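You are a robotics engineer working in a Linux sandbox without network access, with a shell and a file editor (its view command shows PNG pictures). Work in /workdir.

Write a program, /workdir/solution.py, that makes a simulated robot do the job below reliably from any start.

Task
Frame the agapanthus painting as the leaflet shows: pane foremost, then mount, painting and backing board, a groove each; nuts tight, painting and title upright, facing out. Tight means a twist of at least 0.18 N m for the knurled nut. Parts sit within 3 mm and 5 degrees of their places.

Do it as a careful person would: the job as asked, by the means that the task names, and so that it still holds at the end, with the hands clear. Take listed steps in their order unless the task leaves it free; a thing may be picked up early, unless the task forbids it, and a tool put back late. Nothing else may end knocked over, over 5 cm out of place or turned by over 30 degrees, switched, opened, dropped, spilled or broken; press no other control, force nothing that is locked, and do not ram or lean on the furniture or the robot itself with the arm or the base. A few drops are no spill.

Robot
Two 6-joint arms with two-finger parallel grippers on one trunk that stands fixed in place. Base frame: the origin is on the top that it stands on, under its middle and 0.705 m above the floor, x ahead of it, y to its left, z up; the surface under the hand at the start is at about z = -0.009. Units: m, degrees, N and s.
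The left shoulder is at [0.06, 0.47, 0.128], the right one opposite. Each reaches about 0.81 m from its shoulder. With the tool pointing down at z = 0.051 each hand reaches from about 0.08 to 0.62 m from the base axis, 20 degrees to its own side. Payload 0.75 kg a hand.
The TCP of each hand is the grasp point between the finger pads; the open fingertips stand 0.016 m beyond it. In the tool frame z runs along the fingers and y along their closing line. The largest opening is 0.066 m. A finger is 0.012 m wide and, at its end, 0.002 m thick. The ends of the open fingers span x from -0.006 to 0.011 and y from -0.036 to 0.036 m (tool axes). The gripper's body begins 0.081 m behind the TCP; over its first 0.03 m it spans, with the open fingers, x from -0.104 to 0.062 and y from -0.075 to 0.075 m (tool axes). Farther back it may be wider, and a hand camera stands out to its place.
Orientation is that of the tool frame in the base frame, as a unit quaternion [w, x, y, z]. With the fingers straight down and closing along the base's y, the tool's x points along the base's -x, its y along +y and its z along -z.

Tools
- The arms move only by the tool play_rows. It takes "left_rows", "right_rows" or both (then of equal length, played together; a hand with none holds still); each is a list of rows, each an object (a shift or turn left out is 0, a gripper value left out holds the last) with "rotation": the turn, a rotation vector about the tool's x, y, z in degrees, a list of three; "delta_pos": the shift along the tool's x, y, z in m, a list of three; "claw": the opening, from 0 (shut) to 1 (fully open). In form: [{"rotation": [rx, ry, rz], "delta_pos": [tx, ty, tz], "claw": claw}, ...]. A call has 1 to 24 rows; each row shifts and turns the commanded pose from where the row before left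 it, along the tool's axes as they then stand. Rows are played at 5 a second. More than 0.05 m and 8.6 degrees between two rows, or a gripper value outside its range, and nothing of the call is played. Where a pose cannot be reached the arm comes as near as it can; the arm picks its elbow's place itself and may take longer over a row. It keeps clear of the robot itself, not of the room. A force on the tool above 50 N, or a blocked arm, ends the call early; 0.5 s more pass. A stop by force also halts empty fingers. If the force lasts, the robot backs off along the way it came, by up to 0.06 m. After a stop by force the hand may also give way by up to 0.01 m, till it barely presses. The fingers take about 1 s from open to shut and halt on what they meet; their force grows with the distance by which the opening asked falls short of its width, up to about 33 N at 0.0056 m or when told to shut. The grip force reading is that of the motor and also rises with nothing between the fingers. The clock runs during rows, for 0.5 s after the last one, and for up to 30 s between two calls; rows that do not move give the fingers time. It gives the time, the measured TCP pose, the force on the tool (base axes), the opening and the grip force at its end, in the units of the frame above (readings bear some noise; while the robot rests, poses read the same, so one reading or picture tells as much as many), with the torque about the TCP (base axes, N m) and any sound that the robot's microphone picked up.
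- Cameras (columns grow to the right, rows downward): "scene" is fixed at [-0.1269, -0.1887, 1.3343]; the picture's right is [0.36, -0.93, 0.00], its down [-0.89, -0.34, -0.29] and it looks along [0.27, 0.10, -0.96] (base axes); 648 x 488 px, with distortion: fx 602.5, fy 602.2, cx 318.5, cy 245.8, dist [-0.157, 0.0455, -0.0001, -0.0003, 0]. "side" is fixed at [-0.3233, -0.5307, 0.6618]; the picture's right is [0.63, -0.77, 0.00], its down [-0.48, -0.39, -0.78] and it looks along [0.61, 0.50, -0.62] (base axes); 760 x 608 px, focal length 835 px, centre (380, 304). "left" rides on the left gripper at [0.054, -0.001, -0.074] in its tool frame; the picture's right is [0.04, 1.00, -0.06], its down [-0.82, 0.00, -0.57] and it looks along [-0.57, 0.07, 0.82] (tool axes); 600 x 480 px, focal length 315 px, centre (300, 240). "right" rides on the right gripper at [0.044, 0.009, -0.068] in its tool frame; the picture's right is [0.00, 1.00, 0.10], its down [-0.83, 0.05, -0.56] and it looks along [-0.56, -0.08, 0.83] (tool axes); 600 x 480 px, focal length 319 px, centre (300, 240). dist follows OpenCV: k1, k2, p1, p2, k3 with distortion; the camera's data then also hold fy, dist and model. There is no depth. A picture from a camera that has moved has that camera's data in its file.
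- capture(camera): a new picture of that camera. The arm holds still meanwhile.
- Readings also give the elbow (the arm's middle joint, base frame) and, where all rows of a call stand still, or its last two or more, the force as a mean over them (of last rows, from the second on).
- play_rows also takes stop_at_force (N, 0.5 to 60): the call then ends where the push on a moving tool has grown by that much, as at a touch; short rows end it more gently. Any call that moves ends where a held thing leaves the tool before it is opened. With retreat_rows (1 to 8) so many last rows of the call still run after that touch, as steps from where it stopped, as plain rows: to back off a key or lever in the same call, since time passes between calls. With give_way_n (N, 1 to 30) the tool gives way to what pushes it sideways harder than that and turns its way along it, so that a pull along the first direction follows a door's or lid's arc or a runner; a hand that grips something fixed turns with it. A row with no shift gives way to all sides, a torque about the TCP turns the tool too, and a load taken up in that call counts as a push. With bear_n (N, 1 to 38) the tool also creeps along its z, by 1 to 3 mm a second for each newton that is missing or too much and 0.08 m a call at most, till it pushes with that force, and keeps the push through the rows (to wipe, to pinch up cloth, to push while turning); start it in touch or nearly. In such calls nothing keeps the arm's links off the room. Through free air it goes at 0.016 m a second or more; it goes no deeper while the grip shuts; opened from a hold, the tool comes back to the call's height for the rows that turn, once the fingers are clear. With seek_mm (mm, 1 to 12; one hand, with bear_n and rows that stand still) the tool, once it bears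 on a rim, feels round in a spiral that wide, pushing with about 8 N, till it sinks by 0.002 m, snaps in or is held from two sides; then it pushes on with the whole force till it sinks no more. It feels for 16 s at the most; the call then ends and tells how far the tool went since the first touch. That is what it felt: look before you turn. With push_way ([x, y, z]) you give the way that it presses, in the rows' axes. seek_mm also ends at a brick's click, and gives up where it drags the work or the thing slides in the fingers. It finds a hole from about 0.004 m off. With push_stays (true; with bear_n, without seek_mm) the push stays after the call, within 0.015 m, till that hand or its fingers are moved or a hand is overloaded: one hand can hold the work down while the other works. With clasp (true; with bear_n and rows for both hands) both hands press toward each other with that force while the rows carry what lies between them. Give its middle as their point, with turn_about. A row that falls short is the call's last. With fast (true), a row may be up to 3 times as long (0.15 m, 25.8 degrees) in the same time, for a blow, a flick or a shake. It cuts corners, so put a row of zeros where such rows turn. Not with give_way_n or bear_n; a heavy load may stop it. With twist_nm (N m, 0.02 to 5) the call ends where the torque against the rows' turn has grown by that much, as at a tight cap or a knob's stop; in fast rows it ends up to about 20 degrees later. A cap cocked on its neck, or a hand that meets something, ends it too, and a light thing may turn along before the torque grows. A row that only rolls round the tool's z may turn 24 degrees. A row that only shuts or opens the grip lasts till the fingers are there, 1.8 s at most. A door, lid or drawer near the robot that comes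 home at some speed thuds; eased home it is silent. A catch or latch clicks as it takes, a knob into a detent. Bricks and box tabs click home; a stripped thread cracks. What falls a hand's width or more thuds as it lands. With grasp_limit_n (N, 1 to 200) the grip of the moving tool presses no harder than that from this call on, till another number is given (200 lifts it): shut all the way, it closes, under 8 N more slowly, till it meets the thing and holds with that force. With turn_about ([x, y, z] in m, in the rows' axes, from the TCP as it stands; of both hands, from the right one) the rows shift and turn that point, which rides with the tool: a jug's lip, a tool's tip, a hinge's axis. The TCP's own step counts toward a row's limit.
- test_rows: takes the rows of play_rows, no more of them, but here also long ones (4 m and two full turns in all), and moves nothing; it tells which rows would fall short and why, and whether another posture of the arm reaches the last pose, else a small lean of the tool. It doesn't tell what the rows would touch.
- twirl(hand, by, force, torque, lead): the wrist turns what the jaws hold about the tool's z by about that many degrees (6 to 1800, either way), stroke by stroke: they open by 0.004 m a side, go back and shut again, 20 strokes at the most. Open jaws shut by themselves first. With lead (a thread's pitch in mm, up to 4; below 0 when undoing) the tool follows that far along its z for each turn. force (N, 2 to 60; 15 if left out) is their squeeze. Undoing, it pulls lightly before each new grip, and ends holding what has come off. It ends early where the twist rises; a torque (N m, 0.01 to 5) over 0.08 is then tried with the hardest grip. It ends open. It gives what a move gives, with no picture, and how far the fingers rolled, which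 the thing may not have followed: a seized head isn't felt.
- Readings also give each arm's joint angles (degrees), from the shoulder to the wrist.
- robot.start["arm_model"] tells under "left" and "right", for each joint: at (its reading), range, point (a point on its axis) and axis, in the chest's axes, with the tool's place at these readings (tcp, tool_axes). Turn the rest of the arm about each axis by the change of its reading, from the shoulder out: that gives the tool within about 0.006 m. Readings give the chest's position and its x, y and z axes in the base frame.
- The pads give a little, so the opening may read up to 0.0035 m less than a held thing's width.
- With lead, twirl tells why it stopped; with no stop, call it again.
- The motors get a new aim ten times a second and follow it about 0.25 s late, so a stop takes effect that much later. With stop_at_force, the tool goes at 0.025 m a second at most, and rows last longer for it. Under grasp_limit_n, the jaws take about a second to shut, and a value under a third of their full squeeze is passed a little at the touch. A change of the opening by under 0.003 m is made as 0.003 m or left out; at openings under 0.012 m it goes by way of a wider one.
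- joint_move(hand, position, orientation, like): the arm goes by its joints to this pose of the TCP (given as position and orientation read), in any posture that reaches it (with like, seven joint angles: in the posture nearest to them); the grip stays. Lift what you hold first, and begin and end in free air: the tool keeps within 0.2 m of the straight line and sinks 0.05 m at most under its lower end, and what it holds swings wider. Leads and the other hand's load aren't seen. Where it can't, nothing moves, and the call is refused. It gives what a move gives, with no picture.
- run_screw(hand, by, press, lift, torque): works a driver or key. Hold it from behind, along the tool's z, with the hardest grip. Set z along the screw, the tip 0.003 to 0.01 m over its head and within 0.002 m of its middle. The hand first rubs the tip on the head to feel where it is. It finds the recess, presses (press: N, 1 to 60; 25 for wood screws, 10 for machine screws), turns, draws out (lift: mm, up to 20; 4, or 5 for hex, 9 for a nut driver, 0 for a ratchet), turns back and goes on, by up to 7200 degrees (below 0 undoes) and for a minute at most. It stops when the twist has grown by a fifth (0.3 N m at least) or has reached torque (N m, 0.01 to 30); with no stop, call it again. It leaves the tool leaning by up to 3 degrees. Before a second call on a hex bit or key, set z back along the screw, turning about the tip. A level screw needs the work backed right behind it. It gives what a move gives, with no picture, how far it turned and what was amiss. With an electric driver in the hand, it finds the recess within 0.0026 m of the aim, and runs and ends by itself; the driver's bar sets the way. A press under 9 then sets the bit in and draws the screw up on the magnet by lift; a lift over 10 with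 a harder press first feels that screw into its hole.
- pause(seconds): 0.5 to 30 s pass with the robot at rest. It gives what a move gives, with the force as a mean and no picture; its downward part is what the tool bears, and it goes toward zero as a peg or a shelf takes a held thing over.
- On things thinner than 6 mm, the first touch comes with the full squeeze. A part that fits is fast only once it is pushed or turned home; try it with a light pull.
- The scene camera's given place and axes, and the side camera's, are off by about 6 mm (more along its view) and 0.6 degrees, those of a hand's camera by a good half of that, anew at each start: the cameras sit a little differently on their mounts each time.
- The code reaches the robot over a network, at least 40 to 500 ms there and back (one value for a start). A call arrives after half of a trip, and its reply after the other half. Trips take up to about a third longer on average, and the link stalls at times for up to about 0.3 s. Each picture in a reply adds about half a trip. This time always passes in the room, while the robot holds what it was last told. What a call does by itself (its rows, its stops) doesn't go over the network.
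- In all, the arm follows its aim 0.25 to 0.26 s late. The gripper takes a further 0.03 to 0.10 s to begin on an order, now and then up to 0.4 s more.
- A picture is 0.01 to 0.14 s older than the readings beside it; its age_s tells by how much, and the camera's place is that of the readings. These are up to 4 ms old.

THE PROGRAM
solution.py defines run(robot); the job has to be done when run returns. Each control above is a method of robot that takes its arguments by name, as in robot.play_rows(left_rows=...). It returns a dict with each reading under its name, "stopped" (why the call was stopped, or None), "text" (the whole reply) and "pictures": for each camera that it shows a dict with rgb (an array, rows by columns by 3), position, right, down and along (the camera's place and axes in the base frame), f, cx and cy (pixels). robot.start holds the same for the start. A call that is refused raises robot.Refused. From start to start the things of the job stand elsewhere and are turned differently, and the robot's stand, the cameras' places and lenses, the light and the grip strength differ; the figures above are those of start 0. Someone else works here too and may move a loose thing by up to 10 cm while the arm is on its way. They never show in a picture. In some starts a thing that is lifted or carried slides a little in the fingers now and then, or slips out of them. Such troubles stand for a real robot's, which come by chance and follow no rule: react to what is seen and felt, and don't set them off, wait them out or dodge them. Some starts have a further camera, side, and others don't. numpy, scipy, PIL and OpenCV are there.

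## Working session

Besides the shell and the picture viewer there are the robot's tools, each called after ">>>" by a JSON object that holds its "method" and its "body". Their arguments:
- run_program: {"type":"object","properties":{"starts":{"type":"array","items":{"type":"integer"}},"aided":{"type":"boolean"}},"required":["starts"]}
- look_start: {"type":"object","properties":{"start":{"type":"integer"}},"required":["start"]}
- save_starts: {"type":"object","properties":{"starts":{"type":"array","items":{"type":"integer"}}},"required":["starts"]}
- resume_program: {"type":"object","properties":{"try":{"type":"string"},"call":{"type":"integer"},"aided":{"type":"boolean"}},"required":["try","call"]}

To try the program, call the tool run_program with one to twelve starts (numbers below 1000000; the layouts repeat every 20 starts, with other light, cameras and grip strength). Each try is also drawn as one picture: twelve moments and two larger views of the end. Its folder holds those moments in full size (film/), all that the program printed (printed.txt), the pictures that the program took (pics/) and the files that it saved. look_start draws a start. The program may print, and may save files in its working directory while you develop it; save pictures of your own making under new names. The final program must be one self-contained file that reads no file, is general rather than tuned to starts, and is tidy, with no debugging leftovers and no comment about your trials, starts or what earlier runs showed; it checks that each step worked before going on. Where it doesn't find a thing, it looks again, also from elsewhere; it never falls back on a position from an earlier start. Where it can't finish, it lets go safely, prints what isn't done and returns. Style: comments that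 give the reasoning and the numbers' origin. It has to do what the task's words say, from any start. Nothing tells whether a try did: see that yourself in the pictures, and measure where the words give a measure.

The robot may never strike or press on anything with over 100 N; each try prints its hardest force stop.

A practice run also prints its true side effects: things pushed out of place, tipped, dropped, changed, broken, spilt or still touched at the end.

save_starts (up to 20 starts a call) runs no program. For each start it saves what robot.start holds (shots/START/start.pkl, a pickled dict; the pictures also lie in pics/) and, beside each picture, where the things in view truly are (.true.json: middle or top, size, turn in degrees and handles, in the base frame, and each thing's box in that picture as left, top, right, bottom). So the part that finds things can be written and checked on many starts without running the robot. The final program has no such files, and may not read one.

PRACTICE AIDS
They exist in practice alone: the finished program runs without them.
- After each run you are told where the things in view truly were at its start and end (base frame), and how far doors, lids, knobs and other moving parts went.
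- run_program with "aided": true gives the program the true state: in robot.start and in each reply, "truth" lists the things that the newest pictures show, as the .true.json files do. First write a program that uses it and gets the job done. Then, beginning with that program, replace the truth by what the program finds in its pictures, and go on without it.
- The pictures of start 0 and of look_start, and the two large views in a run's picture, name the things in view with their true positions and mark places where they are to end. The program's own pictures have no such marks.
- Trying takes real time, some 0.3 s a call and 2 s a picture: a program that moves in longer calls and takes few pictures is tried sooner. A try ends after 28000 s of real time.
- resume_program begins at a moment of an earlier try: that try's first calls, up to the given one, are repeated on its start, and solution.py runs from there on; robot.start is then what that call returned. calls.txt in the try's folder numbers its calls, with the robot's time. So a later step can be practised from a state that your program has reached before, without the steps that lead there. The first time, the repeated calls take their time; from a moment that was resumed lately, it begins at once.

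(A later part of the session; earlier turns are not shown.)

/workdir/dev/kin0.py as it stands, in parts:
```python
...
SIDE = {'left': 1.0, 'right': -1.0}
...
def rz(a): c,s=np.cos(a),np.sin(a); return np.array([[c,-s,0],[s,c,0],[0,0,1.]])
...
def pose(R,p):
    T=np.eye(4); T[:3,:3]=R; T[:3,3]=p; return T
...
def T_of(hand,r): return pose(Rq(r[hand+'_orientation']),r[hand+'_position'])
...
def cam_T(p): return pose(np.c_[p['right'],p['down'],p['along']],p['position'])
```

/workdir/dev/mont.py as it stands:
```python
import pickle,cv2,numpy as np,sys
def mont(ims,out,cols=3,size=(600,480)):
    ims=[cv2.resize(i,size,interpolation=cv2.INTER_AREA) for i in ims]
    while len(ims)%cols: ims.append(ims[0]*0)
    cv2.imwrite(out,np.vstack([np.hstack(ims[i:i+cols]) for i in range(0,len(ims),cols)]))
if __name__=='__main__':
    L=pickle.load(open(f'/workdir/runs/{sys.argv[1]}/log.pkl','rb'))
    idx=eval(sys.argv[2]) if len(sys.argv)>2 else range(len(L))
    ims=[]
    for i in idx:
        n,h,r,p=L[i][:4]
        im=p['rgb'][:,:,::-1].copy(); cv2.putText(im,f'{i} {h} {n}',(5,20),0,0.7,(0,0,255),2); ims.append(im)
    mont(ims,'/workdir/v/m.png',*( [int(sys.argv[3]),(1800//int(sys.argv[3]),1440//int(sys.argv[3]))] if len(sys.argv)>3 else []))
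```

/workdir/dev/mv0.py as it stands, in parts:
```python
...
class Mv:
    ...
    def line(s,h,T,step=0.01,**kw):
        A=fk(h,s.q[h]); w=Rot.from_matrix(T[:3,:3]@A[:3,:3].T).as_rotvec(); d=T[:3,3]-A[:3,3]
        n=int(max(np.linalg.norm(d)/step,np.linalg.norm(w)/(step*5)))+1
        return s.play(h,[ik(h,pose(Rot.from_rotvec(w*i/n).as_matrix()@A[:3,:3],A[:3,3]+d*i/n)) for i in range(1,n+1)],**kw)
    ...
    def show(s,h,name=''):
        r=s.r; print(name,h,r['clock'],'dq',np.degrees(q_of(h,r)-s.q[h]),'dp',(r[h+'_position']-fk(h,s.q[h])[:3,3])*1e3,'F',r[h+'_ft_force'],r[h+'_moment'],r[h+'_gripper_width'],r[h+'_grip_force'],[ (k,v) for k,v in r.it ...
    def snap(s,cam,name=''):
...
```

>>> {"method": "run_program", "body": {"starts": [0,1,7,16], "aided": true}}

```text
start 0: the program ran to its end; ended at 265 s after 152 calls; force stops 0; side effects: none; picture: runs/006_start0/film.png
truly, at the start (base frame, m): standing frame middle [0.329, 0.005, 0.072], turned -89.0 degrees; acrylic pane middle [0.265, 0.241, 0.049], turned -91.0 degrees; blue window mount middle [0.259, -0.235, 0.049], turned -91.0 degrees; agapanthus painting middle [0.354, 0.239, 0.049], turned -91.0 degrees; backing board middle [0.339, -0.237, 0.049], turned -91.0 degrees; top rail middle [0.196, 0.031, 0.0], turned -83.0 degrees; title plate middle [0.194, -0.234, 0.007], turned -91.0 degrees; knurled nut middle [0.083, 0.004, 0.0], turned 54.0 degrees; knurled nut middle [0.103, -0.188, 0.0], turned -159.0 degrees; framing leaflet middle [0.552, -0.088, 0.122], turned -100.0 degrees
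truly, at the end (base frame, m): standing frame middle [0.329, 0.005, 0.072], turned -89.0 degrees; acrylic pane middle [0.265, 0.241, 0.049], turned -91.0 degrees; blue window mount middle [0.259, -0.235, 0.049], turned -91.0 degrees; agapanthus painting middle [0.354, 0.239, 0.049], turned -91.0 degrees; backing board middle [0.339, -0.237, 0.049], turned -91.0 degrees; top rail middle [0.196, 0.031, 0.0], turned -83.0 degrees; title plate middle [0.194, -0.234, 0.007], turned -91.0 degrees; knurled nut middle [0.083, 0.004, 0.0], turned 54.0 degrees; knurled nut middle [0.103, -0.188, 0.0], turned -159.0 degrees
0.9 -0.5 -0.8] F [-5.4, -8.7, -4.2] [0.3, -0.05, 0.03] 0.066 0.0 []
 right 146.2 dq [-0.  -0.4  1.1  0.3 -0.5  0. ] dp [-1.6 -1.2 -2.6] F [-7.9, -11.1, -6.7] [0.13, -0.13, 0.01] 0.066 0.0 []
back right 149.5 dq [-0.   0.3  0.6 -0.3 -0.4 -0.2] dp [ 1.5 -0.5 -5.5] F [-1.1, 0.3, -6.9] [-0.07, 0.07, -0.02] 0.066 0.1 []
back right 152.8 dq [ 0.3 -0.3  0.4 -0.  -0.1  0.1] dp [-2.3  0.3 -0.6] F [1.0, 0.6, 2.8] [0.12, -0.17, 0.05] 0.066 0.1 []
 right 162.5 dq [-0.3  0.  -0.   0.1  0.2 -0.1] dp [ 1.3 -1.2 -0.5] F [7.2, 10.2, 2.6] [-0.22, 0.07, 0.13] 0.066 0.1 []
 right 171.8 dq [-0.1 -0.4  0.3  0.1  0.1 -0.2] dp [-0.5 -2.   0.5] F [2.8, 6.7, 0.0] [0.29, 0.0, 0.01] 0.066 0.1 []
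 right 174.8 dq [-0.2 -1.1  0.1  0.1  0.  -0.5] dp [ 0.6 -1.2  3.8] F [2.3, 8.0, 2.9] [-0.22, 0.09, -0.1] 0.066 0.0 []
 right 179.8 dq [-0.1  0.   1.1  0.2 -0.5 -0.1] dp [-0.  -0.3 -4.8] F [-9.8, -21.0, -9.2] [0.22, -0.16, 0.01] 0.066 0.0 []
 right 183.7 dq [ 0.1 -0.1 -0.4 -0.1  0.3 -0.1] dp [0.3 0.3 2.5] F [3.6, 9.3, 4.2] [-0.22, 0.15, -0.03] 0.066 0.1 []
 right 192.3 dq [ 0.1  0.7 -0.7 -0.1  0.5 -0.2] dp [-0.6  1.4 -2.4] F [-9.7, -19.2, -10.4] [0.21, -0.08, 0.1] 0.066 0.0 []
back right 195.6 dq [-0.   0.8  0.3  0.  -0.3 -0.1] dp [ 0.7  1.8 -7.8] F [-0.9, 1.1, -5.3] [-0.16, 0.19, -0.09] 0.066 0.0 []
back right 198.9 dq [ 0.3  0.8 -1.   0.2  0.8 -0. ] dp [-2.6  2.3 -2.1] F [-0.3, -3.5, 1.4] [0.16, -0.16, 0.09] 0.066 0.1 []
 right 208.1 dq [-0.1  0.2 -0.1  0.4 -0.1 -0.1] dp [-0.6  0.9 -1.1] F [3.7, 12.5, 2.1] [-0.27, -0.05, -0.04] 0.066 0.0 []
 right 212.6 dq [-0.3  0.   0.3  0.3 -0.2 -0.5] dp [ 1.6 -0.8 -1.7] F [-7.9, -8.6, -5.0] [0.02, -0.1, -0.06] 0.066 0.1 []
 right 219.0 dq [-0.2 -0.2 -0.4  0.1  0.1 -0.4] dp [0.7 0.2 2.3] F [7.6, 8.0, 3.0] [0.26, -0.11, -0.03] 0.066 0.0 []
 right 222.1 dq [ 0.2 -0.3  1.  -0.1 -0.6  0.2] dp [-1.8 -0.7 -2.9] F [-6.9, -11.2, -6.3] [0.19, -0.2, -0.05] 0.066 0.1 []
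 right 228.8 dq [ 0.1  0.2 -0.4  0.1  0.2  0. ] dp [-0.3  1.2  0.5] F [2.6, 11.6, 1.0] [-0.05, 0.1, -0.14] 0.066 0.0 []
 right 239.7 dq [ 0.1  0.   0.5 -0.1 -0.1  0. ] dp [-0.6 -0.5 -2.9] F [-3.4, -5.6, -2.0] [-0.22, 0.07, 0.07] 0.066 0.0 []
 right 243.6 dq [-0.3  0.1  0.5  0.1 -0.6 -0.3] dp [ 2.  -0.6 -2.8] F [2.8, 7.8, -1.1] [0.26, -0.01, 0.07] 0.066 0.0 []
 right 251.8 dq [-0.1  0.3  0.  -0.2  0.  -0.1] dp [ 1.3 -0.5 -2.7] F [-8.4, -15.5, -7.8] [0.24, -0.06, 0.05] 0.066 0.1 []
 right 256.6 dq [-0.   0.1  0.4  0.  -0.3  0.2] dp [ 0.1  0.2 -2.9] F [3.3, 12.9, 4.4] [-0.13, 0.12, -0.18] 0.066 0.1 []

start 1: the program ran to its end; ended at 298 s after 151 calls; force stops 0; side effects: none; picture: runs/006_start1/film.png
truly, at the start (base frame, m): standing frame middle [0.402, 0.023, 0.085], turned -90.0 degrees; acrylic pane middle [0.377, 0.239, 0.059], turned -97.0 degrees; blue window mount middle [0.325, -0.221, 0.059], turned -97.0 degrees; agapanthus painting middle [0.469, 0.228, 0.059], turned -97.0 degrees; backing board middle [0.408, -0.231, 0.059], turned -97.0 degrees; top rail middle [0.248, 0.023, 0.006], turned -22.0 degrees; title plate middle [0.247, -0.212, 0.013], turned -97.0 degrees; knurled nut middle [0.501, 0.323, 0.006], turned 174.0 degrees; knurled nut middle [0.505, -0.078, 0.006], turned 153.0 degrees; framing leaflet middle [0.693, 0.052, 0.132], turned -101.0 degrees
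truly, at the end (base frame, m): standing frame middle [0.402, 0.023, 0.085], turned -90.0 degrees; acrylic pane middle [0.377, 0.239, 0.059], turned -97.0 degrees; blue window mount middle [0.325, -0.221, 0.059], turned -97.0 degrees; agapanthus painting middle [0.469, 0.228, 0.059], turned -97.0 degrees; backing board middle [0.408, -0.231, 0.059], turned -97.0 degrees; top rail middle [0.248, 0.023, 0.006], turned -22.0 degrees; title plate middle [0.247, -0.212, 0.013], turned -97.0 degrees; knurled nut middle [0.501, 0.323, 0.006], turned 174.0 degrees; knurled nut middle [0.505, -0.078, 0.006], turned 153.0 degrees
.5, 5.6, 0.0] [-0.07, 0.22, -0.03] 0.066 0.0 []
 right 177.8 dq [ 0.2  0.2  0.3 -0.1 -0.2  0. ] dp [-0.1  1.6 -3.5] F [-14.5, -13.3, -9.4] [0.11, -0.18, -0.14] 0.066 0.0 []
back right 181.9 dq [-0.   0.6  0.4 -0.2 -0.4 -0.5] dp [ 2.3  1.1 -7.5] F [5.5, 5.7, -1.4] [-0.06, 0.13, 0.08] 0.066 0.0 []
back right 185.9 dq [ 0.1  1.5 -1.6 -0.   1.1  0.6] dp [ 0.9  1.  -7.2] F [-1.4, -2.5, 0.8] [-0.09, 0.01, -0.02] 0.066 0.0 []
 right 197.2 dq [ 0.1  0.9  0.1  0.  -0.1  0.1] dp [ 0.3  2.1 -8.4] F [15.6, 15.1, 6.4] [0.14, 0.02, -0.01] 0.066 0.0 []
 right 202.5 dq [ 0.1  0.7  0.   0.1 -0.4 -0.2] dp [ 0.6  2.4 -5.5] F [11.8, 13.5, 5.7] [-0.28, 0.08, 0.07] 0.066 0.1 []
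 right 211.0 dq [ 0.1  0.3  0.   0.1 -0.4  0.1] dp [-0.7  2.2 -2.7] F [4.8, 12.2, 2.2] [-0.13, 0.11, -0.21] 0.066 0.1 []
 right 215.2 dq [-0.1  0.2  0.4  0.3 -0.3  0. ] dp [-0.4  0.4 -5.1] F [-11.6, -11.4, -7.5] [0.15, -0.21, -0.02] 0.066 0.0 []
 right 226.6 dq [-0.   0.6 -0.2  0.1  0.   0.1] dp [ 1.7  1.1 -2.8] F [10.7, 7.3, 2.2] [0.03, -0.26, -0.11] 0.066 0.0 []
 right 232.7 dq [-0.1  0.3  0.1  0.2 -0.2 -0.1] dp [ 0.6  0.3 -2.5] F [6.4, 10.6, 2.0] [-0.19, 0.21, 0.0] 0.066 0.0 []
back right 236.8 dq [ 0.1  0.3  0.2 -0.2 -0.2  0. ] dp [-0.3  0.3 -3.5] F [0.1, 1.0, -5.0] [-0.18, 0.22, 0.03] 0.066 0.1 []
back right 240.9 dq [ 0.1  0.2  0.2  0.1 -0.4  0.1] dp [-1.1  0.8 -2.8] F [0.5, 1.0, 3.2] [0.17, -0.18, 0.03] 0.066 0.2 []
 right 245.2 dq [ 0.1  0.5 -0.2  0.   0.  -0.1] dp [ 1.   0.6 -2.4] F [-12.1, -5.8, -4.9] [0.01, -0.24, -0.11] 0.066 0.0 []
 right 251.7 dq [ 0.1  0.4  0.  -0.1 -0.1 -0.1] dp [-0.1  0.9 -3.6] F [-7.7, -13.2, -5.9] [0.11, 0.03, -0.01] 0.066 0.1 []
 right 256.8 dq [-0.  -0.1  0.1  0.1 -0.2  0.3] dp [-0.3  0.5  0.1] F [10.7, 4.6, 3.1] [-0.13, 0.06, 0.01] 0.066 0.1 []
 right 261.1 dq [ 0.  -0.   0.5 -0.  -0.1  0.1] dp [-0.9 -0.2 -2. ] F [-12.6, -8.4, -5.8] [0.03, -0.25, -0.11] 0.066 0.1 []
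 right 267.4 dq [-0.1  0.4  0.3  0.2 -0.3  0.1] dp [ 0.5  1.  -5.6] F [5.9, 10.8, 2.7] [-0.08, 0.17, -0.12] 0.066 0.1 []
 right 278.3 dq [-0.   0.1  0.3  0.  -0.2 -0.1] dp [ 0.3 -0.1 -3.1] F [-5.2, -6.7, -1.8] [-0.13, -0.02, 0.02] 0.066 0.1 []
 right 284.0 dq [ 0.1  0.1  0.3  0.  -0.3  0.1] dp [ 0.1  1.2 -3. ] F [-14.7, -14.6, -9.0] [0.22, -0.13, -0.03] 0.066 0.2 []
 right 289.1 dq [ 0.1  0.1  0.5 -0.  -0.8 -0. ] dp [ 0.7  1.5 -3.8] F [0.2, 1.5, -4.0] [0.15, -0.14, 0.02] 0.066 0.0 []
 right 294.1 dq [ 0.1  0.4  0.7 -0.1 -0.8  0.1] dp [ 0.2  0.3 -6.6] F [13.8, 10.3, 2.0] [-0.11, 0.22, -0.05] 0.066 0.0 []

start 7: the program ran to its end; ended at 294 s after 156 calls; force stops 0; side effects: none; picture: runs/006_start7/film.png
truly, at the start (base frame, m): standing frame middle [0.367, 0.034, 0.062], turned 66.0 degrees; acrylic pane middle [0.308, 0.255, 0.042], turned -92.0 degrees; blue window mount middle [0.297, -0.178, 0.042], turned -92.0 degrees; agapanthus painting middle [0.4, 0.252, 0.042], turned -92.0 degrees; backing board middle [0.382, -0.18, 0.042], turned -92.0 degrees; top rail middle [0.202, 0.088, -0.001], turned 56.0 degrees; title plate middle [0.232, -0.176, 0.006], turned -92.0 degrees; knurled nut middle [0.43, 0.164, -0.001], turned -18.0 degrees; knurled nut middle [0.212, -0.117, -0.001], turned -2.0 degrees; framing leaflet middle [0.641, 0.039, 0.114], turned -90.0 degrees
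truly, at the end (base frame, m): standing frame middle [0.367, 0.034, 0.062], turned 66.0 degrees; acrylic pane middle [0.308, 0.255, 0.042], turned -92.0 degrees; blue window mount middle [0.297, -0.178, 0.042], turned -92.0 degrees; agapanthus painting middle [0.4, 0.252, 0.042], turned -92.0 degrees; backing board middle [0.382, -0.18, 0.042], turned -92.0 degrees; top rail middle [0.202, 0.088, -0.001], turned 56.0 degrees; title plate middle [0.232, -0.176, 0.006], turned -92.0 degrees; knurled nut middle [0.43, 0.164, -0.001], turned -18.0 degrees; knurled nut middle [0.212, -0.117, -0.001], turned -2.0 degrees
4.4] F [3.6, 2.0, -3.9] [0.05, -0.17, -0.08] 0.066 0.1 []
 right 166.5 dq [ 0.   0.3 -0.1  0.   0.1  0. ] dp [-0.2  0.3 -2.2] F [-7.1, -10.3, -4.2] [0.25, -0.09, -0.06] 0.066 0.2 []
back right 169.9 dq [-0.1  0.6 -0.5 -0.1  0.5 -0.1] dp [ 1.1  0.5 -2.3] F [-1.2, -0.9, -6.1] [-0.19, 0.22, -0.03] 0.066 0.1 []
back right 173.3 dq [-0.1  0.2  0.   0.3  0.1 -0.2] dp [ 0.1  0.1 -0.8] F [1.5, 1.4, 3.4] [0.17, -0.19, 0.01] 0.066 0.1 []
 right 179.8 dq [-0.1  0.1  0.6  0.3 -0.3  0. ] dp [-0.8 -0.  -4.2] F [-13.4, -13.0, -6.9] [0.14, -0.22, -0.05] 0.066 0.0 []
 right 190.5 dq [ 0.1  1.   0.4 -0.1 -0.2 -0. ] dp [  0.2   0.4 -11.9] F [-2.1, -7.5, -2.5] [0.25, -0.02, 0.06] 0.066 0.1 []
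 right 198.7 dq [ 0.1  0.1  0.2 -0.3 -0.3  0.1] dp [ 0.4  0.1 -1.7] F [8.3, 11.8, 3.0] [-0.18, 0.13, -0.12] 0.066 0.0 []
 right 208.7 dq [-0.1  0.6 -0.1 -0.1 -0.1  0.1] dp [ 1.8  0.6 -4.6] F [-12.1, -11.3, -5.1] [-0.06, -0.09, 0.01] 0.066 0.1 []
 right 213.2 dq [-0.3 -0.5 -0.1  0.5 -0.2 -0.6] dp [ 0.6 -1.   3.6] F [6.3, 6.5, 5.3] [-0.18, 0.19, 0.02] 0.066 0.0 []
 right 221.0 dq [ 0.1  0.4  0.2 -0.2 -0.2  0.1] dp [-0.9  0.1 -3.1] F [0.5, -4.0, 1.1] [0.23, 0.1, 0.11] 0.066 0.2 []
back right 224.4 dq [-0.1 -0.1  0.2  0.1 -0.2 -0. ] dp [ 0.1 -0.6 -0.4] F [-0.8, -0.3, -5.9] [-0.2, 0.02, -0.2] 0.066 0.0 []
back right 227.8 dq [-0.1  0.2 -0.3  0.4 -0.1 -0. ] dp [ 0.2  1.1 -0.4] F [-0.3, 2.1, 2.9] [0.25, 0.02, 0.16] 0.066 0.0 []
 right 231.3 dq [-0.1 -0.3 -0.2  0.1  0.1  0.1] dp [0.6 0.7 3. ] F [2.6, 9.7, -0.9] [0.15, -0.08, 0.07] 0.066 0.0 []
 right 240.3 dq [-0.1  0.2  0.5  0.2 -0.4 -0.1] dp [-0.1  0.2 -5.3] F [-7.7, -17.2, -8.0] [0.22, -0.16, 0.05] 0.066 0.1 []
 right 247.9 dq [ 0.  -0.4 -0.  -0.2 -0.3 -0.3] dp [0.4 1.5 2.5] F [0.5, 8.2, 0.0] [0.06, -0.02, 0.04] 0.066 0.0 []
 right 252.9 dq [-0.   0.4 -0.1  0.   0.2  0.1] dp [-0.1  0.3 -3.5] F [-13.5, -16.4, -9.1] [0.13, -0.22, -0.12] 0.066 0.0 []
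 right 256.5 dq [ 0.3 -0.2  0.7 -0.1 -0.2  0.2] dp [-2.3 -0.5 -2.2] F [7.7, 10.7, 4.9] [-0.18, 0.21, -0.03] 0.066 0.1 []
 right 262.5 dq [ 0.   0.4  0.3  0.1 -0.3 -0.4] dp [-0.3  1.3 -5.2] F [-7.9, -11.7, -4.6] [-0.29, 0.08, 0.07] 0.066 0.2 []
 right 272.3 dq [ 0.1 -0.4 -0.  -0.3 -0.3 -0. ] dp [ 0.8 -0.3  2.1] F [6.4, 4.9, 3.1] [-0.09, 0.11, -0.01] 0.066 0.0 []
 right 280.6 dq [ 0.1  1.2 -1.3 -0.1  0.7 -0.3] dp [-0.1  1.6 -5.3] F [-8.4, -19.3, -7.7] [0.2, -0.05, 0.03] 0.066 0.0 []
 right 290.7 dq [ 0.1 -0.4 -0.2 -0.  -0.2 -0.1] dp [-0.4  1.9  2.9] F [1.2, 10.0, 2.0] [-0.2, 0.07, -0.13] 0.066 0.0 []

start 16: the program ran to its end; ended at 310 s after 148 calls; force stops 0; side effects: none; picture: runs/006_start16/film.png
truly, at the start (base frame, m): standing frame middle [0.329, 0.043, 0.065], turned -93.0 degrees; acrylic pane middle [0.284, 0.261, 0.044], turned -96.0 degrees; blue window mount middle [0.237, -0.171, 0.044], turned -96.0 degrees; agapanthus painting middle [0.377, 0.251, 0.044], turned -96.0 degrees; backing board middle [0.323, -0.181, 0.044], turned -96.0 degrees; top rail middle [0.158, 0.14, -0.001], turned -91.0 degrees; title plate middle [0.179, -0.165, 0.006], turned -96.0 degrees; knurled nut middle [0.415, 0.099, -0.001], turned 45.0 degrees; knurled nut middle [0.242, 0.072, -0.001], turned -23.0 degrees; framing leaflet middle [0.532, 0.033, 0.111], turned -96.0 degrees
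truly, at the end (base frame, m): standing frame middle [0.329, 0.043, 0.065], turned -93.0 degrees; acrylic pane middle [0.284, 0.261, 0.044], turned -96.0 degrees; blue window mount middle [0.237, -0.171, 0.044], turned -96.0 degrees; agapanthus painting middle [0.377, 0.251, 0.044], turned -96.0 degrees; backing board middle [0.323, -0.181, 0.044], turned -96.0 degrees; top rail middle [0.158, 0.14, -0.001], turned -91.0 degrees; title plate middle [0.179, -0.165, 0.006], turned -96.0 degrees; knurled nut middle [0.415, 0.099, -0.001], turned 45.0 degrees; knurled nut middle [0.242, 0.072, -0.001], turned -23.0 degrees
.3, -11.4, -7.1] [0.25, 0.02, 0.08] 0.0659 0.1 []
 right 196.8 dq [-0.1  0.2  0.1 -0.  -0.1  0.1] dp [ 1.   0.1 -2.9] F [-0.9, -8.4, -1.2] [-0.23, 0.15, 0.02] 0.0659 0.1 []
back right 201.3 dq [-0.2  0.8 -0.5 -0.   0.3 -0.2] dp [ 2.   0.9 -4.7] F [-0.5, -0.6, -5.2] [-0.24, 0.13, -0.08] 0.0659 0.1 []
back right 205.9 dq [-0.1  0.4 -0.2  0.1 -0.1  0. ] dp [ 0.9  0.9 -3.3] F [0.8, 2.0, 4.7] [0.24, -0.15, 0.05] 0.0659 0.2 []
 right 211.7 dq [ 0.2 -0.3 -0.1 -0.2 -0.1  0.2] dp [-0.1  0.2  2.1] F [9.2, 5.7, 3.1] [-0.11, 0.02, 0.13] 0.0659 0.1 []
 right 217.8 dq [ 0.1  0.6 -0.2 -0.1 -0.1  0.2] dp [ 0.4  1.9 -4. ] F [-5.1, -18.2, -8.7] [0.19, 0.01, 0.05] 0.0659 0.0 []
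 right 224.2 dq [-0.1  0.2 -0.1 -0.1  0.2 -0.3] dp [ 0.9  0.  -1.7] F [8.0, 12.4, 3.6] [0.07, -0.18, -0.13] 0.0659 0.0 []
 right 227.8 dq [-0.2  0.5  0.  -0.1  0.  -0.2] dp [ 1.7 -0.1 -4.3] F [-8.1, -13.6, -6.0] [-0.1, 0.13, 0.05] 0.0659 0.0 []
 right 232.3 dq [-0.1 -0.  -0.  -0.2 -0.  -0. ] dp [ 1.1 -0.4  0.6] F [6.4, 9.7, 3.6] [0.12, 0.02, -0.04] 0.0659 0.0 []
 right 239.6 dq [-0.1  0.7 -0.6 -0.  -0.  -0. ] dp [ 1.6  2.4 -3.2] F [0.3, -3.3, -0.1] [-0.18, -0.01, 0.05] 0.0659 0.1 []
back right 244.1 dq [ 0.1  0.4  0.5 -0.2 -0.2 -0.1] dp [-0.7  0.9 -7.2] F [-0.5, -0.2, -5.5] [-0.18, 0.14, 0.05] 0.0659 0.0 []
back right 248.6 dq [-0.3  0.2  0.4  0.3 -0.3 -0.4] dp [ 1.7 -0.1 -4. ] F [1.1, 0.6, 4.0] [0.15, -0.22, -0.05] 0.0659 0.1 []
 right 260.1 dq [ 0.  -0.7 -0.1 -0.3 -0.  -0. ] dp [ 0.4 -1.1  4.1] F [6.5, 6.0, 2.8] [0.09, -0.04, -0.06] 0.0659 0.1 []
 right 265.9 dq [-0.  -0.   0.6  0.1 -0.3 -0.2] dp [-0.6 -1.1 -2.9] F [-0.9, -12.1, -4.1] [0.22, 0.07, 0.05] 0.0659 0.0 []
 right 272.3 dq [-0.1 -0.7 -0.3  0.  -0.1 -0.2] dp [ 1.1 -0.3  4.6] F [5.8, 4.3, 3.6] [-0.14, 0.16, 0.0] 0.0659 0.1 []
 right 277.7 dq [-0.  -0.1  0.3  0.  -0.1 -0.1] dp [-0.4 -1.1 -1.8] F [-1.6, -8.7, -4.5] [0.21, 0.05, 0.07] 0.0659 0.0 []
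 right 281.9 dq [-0.1 -0.7  0.  -0.  -0.4  0.1] dp [0.3 0.9 4. ] F [1.6, 8.9, 1.5] [-0.15, 0.05, -0.02] 0.0659 0.1 []
 right 287.9 dq [-0.   0.1  0.4  0.2 -0.3 -0.1] dp [ 0.3 -0.1 -3.1] F [-2.6, -15.4, -6.9] [0.16, -0.13, 0.02] 0.0659 0.0 []
 right 292.1 dq [ 0.1 -0.2  0.   0.   0.   0.1] dp [-0.4 -0.2  0.9] F [2.4, 12.0, 1.7] [-0.22, 0.13, -0.04] 0.0659 0.1 []
 right 297.9 dq [ 0.   0.2  0.5 -0.  -0.2 -0.6] dp [ 0.8 -0.3 -4.9] F [-7.6, -8.8, -4.4] [-0.21, 0.03, 0.12] 0.0659 0.0 []
 right 305.8 dq [-0.1 -0.3 -0.2  0.   0.  -0.5] dp [ 0.8 -0.1  2.4] F [5.8, 7.1, 2.3] [0.23, -0.06, 0.03] 0.0659 0.1 []
```

```bash
cd /workdir; ls runs
```

```text
002_start0
003_start0
003_start1
004_start0
005_start0
006_start0
006_start1
006_start16
006_start7
```

```bash
cd /workdir/dev && cat > ident.py <<'EOF'
"""offline identification of part dimensions + true camera poses"""
exec(open('/workdir/dev/kin0.py').read())
import cv2, sys
np.set_printoptions(precision=2,suppress=True,linewidth=200)
D=dict(bx=110,by=47.5,bz=16,po=92,pi=68,gb=76,y0=-12,y1=24,pz=132,sz=27,lz=35,ly=-8,sx=84,sy=6,stz=161,str=2.2,
 g0=-4.6,gp=7.1,gm=3.0,gw=2.0,tx=29,ty0=-31,ty1=-27,
 rx=87,ry=58,rz=18,rsx=76.5,rs0=42.7,rs1=47.3,rsc=60,rscr=3.2,rscz=18.5,
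 hx=43,hy=12,hz=13,hsc=37,hscr=3.1,hscz=13.5,
 lx=92,lyy=18,lzz=18,lh=84,lhr=3.5, shx=75,shz=105,sht=1.5,nr=12.3,nz=18,mwx=55,mw0=17,mw1=88,tix=28,tiz=24)
def box(x0,x1,y0,y1,z0,z1): return [[min(x0,x1),min(y0,y1),z0],[max(x0,x1),max(y0,y1),z1]]
def rect(x0,x1,y0,y1,z):
    p=[(x0,y0,z),(x1,y0,z),(x1,y1,z),(x0,y1,z)]; return [(p[i],p[(i+1)%4]) for i in range(4)]
def ups(x0,x1,y0,y1,z0,z1): return [((x,y,z0),(x,y,z1)) for x in(x0,x1) for y in(y0,y1)]
def ring(x,y,z,r,n=8):
    r=r/np.cos(np.pi/n); p=[(x+r*np.cos(a),y+r*np.sin(a),z) for a in np.arange(n+1)*2*np.pi/n]; return list(zip(p,p[1:]))
def shapes(D):
    class d: pass
    for k,v in D.items(): setattr(d,k,v)
    S={}
    E=rect(-d.bx,d.bx,-d.by,d.by,d.bz)+ups(-d.bx,d.bx,-d.by,d.by,0,d.bz)+rect(-d.bx,d.bx,-d.by,d.by,0); B=[box(-d.bx,d.bx,-d.by,d.by,0,d.bz),box(-d.pi,d.pi,d.y0,d.y1,d.bz,d.sz),box(-d.pi,d.pi,d.y0,d.ly,d.bz,d.lz)]
    E+=rect(-d.tx,d.tx,d.ty0,d.ty1,d.bz)+rect(-d.po,d.po,d.y0,d.y1,d.bz)
    E+=[((-d.pi,y,z),(d.pi,y,z)) for y,z in((d.y1,d.sz),(d.y0,d.lz),(d.ly,d.lz))]
    for s in(1,-1):
        B+=[box(s*d.pi,s*d.po,d.y0,d.y1,d.bz,d.pz),box(s*d.sx-3,s*d.sx+3,d.sy-3,d.sy+3,d.pz,d.stz)]
        E+=ups(s*d.pi,s*d.po,d.y0,d.y1,d.lz,d.pz)+[((s*d.po,d.y0,d.pz),(s*d.po,d.y1,d.pz))]+[((s*d.pi,y,d.pz),(s*d.po,y,d.pz)) for y in(d.y0,d.y1)]
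        E+=ring(s*d.sx,d.sy,d.stz,d.str)
        for i in range(4):
            y=d.g0+i*d.gp
            E+=[((s*d.gb,y-d.gm,d.pz),(s*d.gb,y+d.gm,d.pz))]+[((s*d.pi,y+t*d.gw,d.lz+5),(s*d.pi,y+t*d.gw,d.pz-12)) for t in(1,-1)]
        E+=[((s*d.pi,y,d.pz),(s*d.gb,y,d.pz)) for y in(d.g0-d.gm,d.g0+3*d.gp+d.gm)]
    S['frame']=E,B
    E=rect(-d.rx,d.rx,-d.ry,d.ry,d.rz)+ups(-d.rx,d.rx,-d.ry,d.ry,0,d.rz)+rect(-d.rx,d.rx,-d.ry,d.ry,0)
    for s in(1,-1): E+=ring(s*d.rsc,0,d.rscz,d.rscr)+rect(-d.rsx,d.rsx,s*d.rs0,s*d.rs1,d.rz)
    S['rack']=E,[box(-d.rx,d.rx,-d.ry,d.ry,0,d.rz)]
    S['holder']=rect(-d.hx,d.hx,-d.hy,d.hy,d.hz)+ups(-d.hx,d.hx,-d.hy,d.hy,0,d.hz)+rect(-d.hx,d.hx,-d.hy,d.hy,0)+ring(d.hsc,0,d.hscz,d.hscr)+ring(-d.hsc,0,d.hscz,d.hscr),[box(-d.hx,d.hx,-d.hy,d.hy,0,d.hz)]
    S['rail']=rect(-d.lx,d.lx,-d.lyy,d.lyy,d.lzz)+ups(-d.lx,d.lx,-d.lyy,d.lyy,0,d.lzz)+rect(-d.lx,d.lx,-d.lyy,d.lyy,0)+ring(d.lh,0,d.lzz,d.lhr)+ring(-d.lh,0,d.lzz,d.lhr),[box(-d.lx,d.lx,-d.lyy,d.lyy,0,d.lzz)]
    S['sheet']=rect(-d.shx,d.shx,-d.sht,d.sht,d.shz)+ups(-d.shx,d.shx,-d.sht,d.sht,0,d.shz),[box(-d.shx,d.shx,-d.sht,d.sht,0,d.shz)]
    S['title']=rect(-d.tix,d.tix,-d.sht,d.sht,d.tiz)+ups(-d.tix,d.tix,-d.sht,d.sht,0,d.tiz),[box(-d.tix,d.tix,-d.sht,d.sht,0,d.tiz)]
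    return {k:(np.array(e,float)/1e3,np.array(b,float)/1e3) for k,(e,b) in S.items()}
def expT(v): return pose(Rot.from_rotvec(v[3:]).as_matrix(),v[:3])
def project(p,P):
    x=P[...,0]/P[...,2]; y=P[...,1]/P[...,2]
    if 'dist' in p:
        k1,k2,p1,p2,k3=p['dist']; r=x*x+y*y; g=1+r*(k1+r*(k2+r*k3))
        x,y=x*g+2*p1*x*y+p2*(r+2*x*x),y*g+p1*(r+2*y*y)+2*p2*x*y
    return np.stack([p['f']*x+p['cx']-.5,p.get('fy',p['f'])*y+p['cy']-.5],-1)
def ap(T,P): return P@T[:3,:3].T+T[:3,3]
def prep(p):
    im=p['rgb'].astype(np.float32)
    M=np.array([[.3,.59,.11],[.7,-.59,-.11],[-.3,-.59,.89]],np.float32)
    im=cv2.GaussianBlur(im@M.T,(0,0),0.7)
    p['gx']=cv2.Scharr(im,-1,1,0,scale=1/32); p['gy']=cv2.Scharr(im,-1,0,1,scale=1/32)
def hidden(c,P,B):
    d=P-c; d=np.where(abs(d)<1e-9,1e-9,d)
    t0=(B[None,:,0]+2e-4-c)/d[:,None]; t1=(B[None,:,1]-2e-4-c)/d[:,None]
    lo=np.minimum(t0,t1).max(2); hi=np.maximum(t0,t1).min(2)
    return ((lo<hi)&(lo<1)&(hi>0)).any(1)
def samples(p,Ms,kinds,S,mask):
    out=[]; Hh,W=mask.shape
    for o,(M,k) in enumerate(zip(Ms,kinds)):
        E=S[k][0]; Ec=ap(M,E); ok=(Ec[...,2]>0.03).all(1)
        L=np.linalg.norm(np.diff(project(p,Ec),axis=1)[:,0],axis=1); n=np.where(ok&(L>2.0),np.clip(np.round(L/7-0.3),1,60),0).astype(int)
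        e=np.repeat(np.arange(len(E)),n)
        if not len(e): continue
        t=np.concatenate([(np.arange(m)+0.7)/(m+0.4) for m in n])
        P=Ec[e,0]*(1-t[:,None])+Ec[e,1]*t[:,None]; u=project(p,P); tg=project(p,P+1e-3*(Ec[e,1]-Ec[e,0]))-u; tg/=np.linalg.norm(tg,axis=1)[:,None]
        ok=(u>3).all(1)&(u<[W-4,Hh-4]).all(1)
        ok[ok]=~mask[u[ok,1].astype(int),u[ok,0].astype(int)]
        for M2,k2 in zip(Ms,kinds):
            I=np.linalg.inv(M2); ok&=~hidden(I[:3,3],ap(I,P),S[k2][1])
        out.append(np.c_[np.full(len(e),o),e,t,u,tg,np.minimum(L[e]/n[e]/3.5,2)][ok])
    return np.vstack(out)
def profile(p,s,R):
    u=s[:,3:5]; tg=s[:,5:7]; n=np.c_[-tg[:,1],tg[:,0]]; off=np.arange(-R,R+.1,0.5); d=0
    for a in(-1,0,1):
        g=((u+a*s[:,7:8]*tg)[:,None]+off[None,:,None]*n[:,None]).astype(np.float32)
        d=d+cv2.remap(p['gx'],g,None,cv2.INTER_CUBIC)*n[:,None,None,0]+cv2.remap(p['gy'],g,None,cv2.INTER_CUBIC)*n[:,None,None,1]
    m=np.linalg.norm(d,axis=2)/3
    a,b,c=m[:,:-4],m[:,2:-2],m[:,4:]; pk=(b>=m[:,1:-3])&(b>m[:,3:-1])&(b>2.5)&(2*b>a+c)
    pos=off[2:-2]+np.clip((c-a)/np.maximum(2*(2*b-a-c),1e-6),-.5,.5)
    return n,pos,np.where(pk,b,0)
def finger_mask(p,C,w):
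    m=np.zeros(p['rgb'].shape[:2],np.uint8); I=np.linalg.inv(C)
    for s in(1,-1):
        P=np.array([(x,s*(w/2+y),z) for xs,ys,z in(((-.007,.011),(-.003,.005),.019),((-.02,.022),(-.001,.018),-.02),((-.03,.03),(0,.03),-.045)) for x in xs for y in ys])
        cv2.fillConvexPoly(m,cv2.convexHull(project(p,ap(I,P)).astype(np.int32)),1)
    return cv2.dilate(m,np.ones((15,15)))>0
def edge_dist(p,mask):
    gx,gy=p['gx'],p['gy']; a=(gx*gx).sum(2); b=(gy*gy).sum(2); c=(gx*gy).sum(2)
    th=0.5*np.arctan2(2*c,a-b); m=np.sqrt(a+b)
    e=(cv2.Canny((m*np.cos(th)*20).astype(np.int16),(m*np.sin(th)*20).astype(np.int16),80,160,L2gradient=True)>0)&~mask
    return np.array([cv2.distanceTransform((~(e&(np.cos(2*(th-k*np.pi/8))>np.cos(np.radians(40))))).astype(np.uint8),cv2.DIST_L2,3) for k in range(8)])
def acquire(p,s,J,mask,rng):
    Dm=edge_dist(p,mask); u=s[:,3:5]; k=np.round(np.arctan2(s[:,5],-s[:,6])/(np.pi/8)).astype(int)%8
    n=J.shape[2]; Z=rng.normal(size=(3000,n)); Hh,W=mask.shape
    A=np.einsum('sij,sik->jk',J,J)/len(u)
    for sg in(10,7,5,3.5,2.5,1.8,1.4):
        U=np.round(u+(Z@J.reshape(-1,n).T).reshape(len(Z),-1,2)).astype(int); x=U[...,0].clip(0,W-1); y=U[...,1].clip(0,Hh-1)
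        v=np.where(mask[y,x]|(x!=U[...,0])|(y!=U[...,1]),0.4,1/(1+(Dm[k,y,x]/sg)**2)).mean(1)-0.001*(Z**2).sum(1)
        best=Z[np.argsort(-v)[:30]]
        L=np.linalg.cholesky(np.linalg.inv(A/(0.4*sg)**2+np.eye(n)*3))
        Z=np.vstack([best,np.repeat(best,30,0)+rng.normal(size=(900,n))@L.T])
    return best[0],v.max()
class Start:
    def __init__(s,path):
        L=pickle.load(open(path,'rb')); tr=L[-1][2]; s.L=[l for l in L[:-1] if l[1] in SIDE]; s.tr=tr
        g=lambda n:[t for t in tr if n in t['name']][0]
        F=g('standing'); s.sc=(F['size'][0]/.22+g('rail')['size'][0]/.184+g('pane')['size'][0]/.15)/3; s.sz=(F['size'][2]/.161+g('pane')['size'][2]/.105)/2; z=F['foot_top_z'][0]
        P=lambda c,yaw,z:pose(rz(np.radians(yaw)),[c[0],c[1],z])
        sh=sorted([g(n) for n in('pane','mount','painting','backing')],key=lambda t:t['centre'][1])
        s.kinds=['frame','rail','holder','rack','rack']+['sheet']*4+['title']
        s.T=[P(F['centre'],F['yaw'],z),P(g('rail')['centre'],g('rail')['yaw'],z),P(g('title')['centre'],g('title')['yaw'],z)]+[P(np.mean([a['centre'],b['centre']],0),a['yaw'],z) for a,b in(sh[:2],sh[2:])]+[P(t['centre'],t['yaw'],t['foot_top_z'][0]) for t in sh+[g('title')]]
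        for i in range(4):
            r=s.T[3+i//2]; l=np.linalg.inv(r)@s.T[5+i]; y=l[1,3]; y0=np.sign(y)*0.045*s.sc
            s.T[5+i]=r@pose(rx(-(y-y0)/0.052),[0,y0,l[2,3]])
        s.T0=[t.copy() for t in s.T]
        s.cam=[cam_T(l[3]) for l in s.L]; s.good=[True]*len(s.L)
        s.C={h:np.mean([np.linalg.inv(T_of(h,l[2]))@cam_T(l[3]) for l in s.L if l[1]==h],0) for h in SIDE}
    def Ms(s,i): return [np.linalg.inv(s.cam[i])@T@np.diag([s.sc,s.sc,s.sz,1]) for T in s.T]
    def mask(s,i): l=s.L[i]; return finger_mask(l[3],s.C[l[1]],l[2][l[1]+'_gripper_width'])
def local(sm,kinds,S):
    P=np.zeros((len(sm),3))
    for o,k in enumerate(kinds):
        w=sm[:,0]==o; E=S[k][0][sm[w,1].astype(int)]; t=sm[w,2:3]; P[w]=E[:,0]*(1-t)+E[:,1]*t
    return P
def campts(sm,Ms,P): M=np.array(Ms)[sm[:,0].astype(int)]; return np.einsum('nij,nj->ni',M[:,:3,:3],P)+M[:,:3,3]
def dproj(p,Pc): return np.stack([(project(p,Pc+1e-6*e)-project(p,Pc))/1e-6 for e in np.eye(3)],2)
def twistJ(P): return np.concatenate([np.broadcast_to(np.eye(3),(len(P),3,3)),np.stack([np.cross(e,P) for e in np.eye(3)],2)],2)
def match(pos,st,sg):
    sc=np.where(st>0,np.log(np.minimum(st,15)+1e-6)-0.5*(pos/sg)**2,-1e9); j=sc.argmax(1); i=np.arange(len(j))
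    return pos[i,j],st[i,j]>0
def draw(p,sm,r=None,k=2):
    im=cv2.resize(p['rgb'][:,:,::-1],None,fx=k,fy=k,interpolation=cv2.INTER_CUBIC); im=(255*(im/255.)**0.7).astype(np.uint8)
    for i,s in enumerate(sm):
        a=((s[3:5]+.5-s[5:7]*s[7]*.8)*k-.5)*16; b=((s[3:5]+.5+s[5:7]*s[7]*.8)*k-.5)*16
        cv2.line(im,tuple(a.astype(int)),tuple(b.astype(int)),(0,255,0) if r is None or abs(r[i])<0.7 else (0,0,255),1,cv2.LINE_AA,4)
    return im
EOF
cat > id1.py <<'EOF'
exec(open('/workdir/dev/ident.py').read())
from mont import mont
S=shapes(D); rng=np.random.default_rng(0); out={}
for k in (0,1,7,16):
    st=Start(f'/workdir/runs/006_start{k}/log.pkl'); ims=[]; res=[]
    for i,(nm,h,r,p) in enumerate(st.L):
        prep(p); mask=st.mask(i)
        for f in (1,0.3):
            Ms=st.Ms(i); sm=samples(p,Ms,st.kinds,S,mask); Pc=campts(sm,Ms,local(sm,st.kinds,S))
            J=dproj(p,Pc)@twistJ(Pc); sig=np.array([.007]*3+[.04]*3)*f
            z,v=acquire(p,sm,J*sig,mask,rng); st.cam[i]=st.cam[i]@np.linalg.inv(expT(z*sig))
        for sg in (3,2,2,1.5,1):
            Ms=st.Ms(i); sm=samples(p,Ms,st.kinds,S,mask); Pc=campts(sm,Ms,local(sm,st.kinds,S))
            n,pos,stg=profile(p,sm,7); e,ok=match(pos,stg,sg); J=np.einsum('ni,nij->nj',n,dproj(p,Pc)@twistJ(Pc))
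            w=ok/(1+(e/sg)**2)**2; d=np.linalg.solve((J.T*w)@J+np.eye(6)*1e3,(J.T*w)@e); st.cam[i]=st.cam[i]@np.linalg.inv(expT(d))
        res.append(round(float((ok&(abs(e)<1)).mean()),2))
        if i%7==0: ims.append(draw(p,sm,np.where(ok,e,9)))
        del p['gx'],p['gy']
    print(k,res); out[k]=st.cam
    if k==0: mont(ims[:6],'/workdir/v/m.png',3,(660,528))
pickle.dump(out,open('cams0.pkl','wb'))
EOF
time python3 id1.py
```

```text
0 [0.71, 0.76, 0.73, 0.74, 0.69, 0.77, 0.69, 0.72, 0.66, 0.69, 0.69, 0.69, 0.69, 0.75, 0.58, 0.67, 0.65, 0.65, 0.74, 0.62, 0.58, 0.71, 0.61, 0.61, 0.64, 0.62, 0.64, 0.66, 0.62, 0.62, 0.65, 0.62, 0.73, 0.73, 0.74, 0.62, 0.6, 0.74, 0.63, 0.7, 0.69, 0.62, 0.65, 0.62]
1 [0.63, 0.59, 0.65, 0.64, 0.65, 0.56, 0.5, 0.66, 0.64, 0.69, 0.64, 0.59, 0.61, 0.63, 0.63, 0.52, 0.61, 0.71, 0.58, 0.51, 0.65, 0.65, 0.68, 0.92, 0.63, 0.62, 0.61, 0.68, 0.68, 0.58, 0.68, 0.62, 0.67, 0.67, 0.64, 0.84, 0.6, 0.7, 0.71, 0.78, 0.76, 0.61, 0.64, 0.73]
7 [0.59, 0.68, 0.63, 0.63, 0.64, 0.73, 0.57, 0.88, 0.72, 0.71, 0.58, 0.56, 0.74, 0.63, 0.68, 0.67, 0.7, 0.68, 0.7, 0.66, 0.59, 0.65, 0.58, 0.58, 0.58, 0.55, 0.55, 0.63, 0.64, 0.63, 0.61, 0.69, 0.54, 0.51, 0.52, 0.64, 0.6, 0.7, 0.66, 0.7, 0.67, 0.72, 0.59, 0.63]
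16 [0.62, 0.66, 0.55, 0.57, 0.58, 0.52, 0.6, 0.62, 0.58, 0.59, 0.62, 0.63, 0.63, 0.66, 0.56, 0.51, 0.56, 0.69, 0.56, 0.58, 0.61, 0.68, 0.58, 0.69, 0.57, 0.57, 0.59, 0.66, 0.57, 0.61, 0.57, 0.48, 0.65, 0.67, 0.65, 0.65, 0.56, 0.62, 0.59, 0.64, 0.55, 0.57, 0.62, 0.72]
real	1m0.375s
user	1m55.266s
sys	0m2.257s
```

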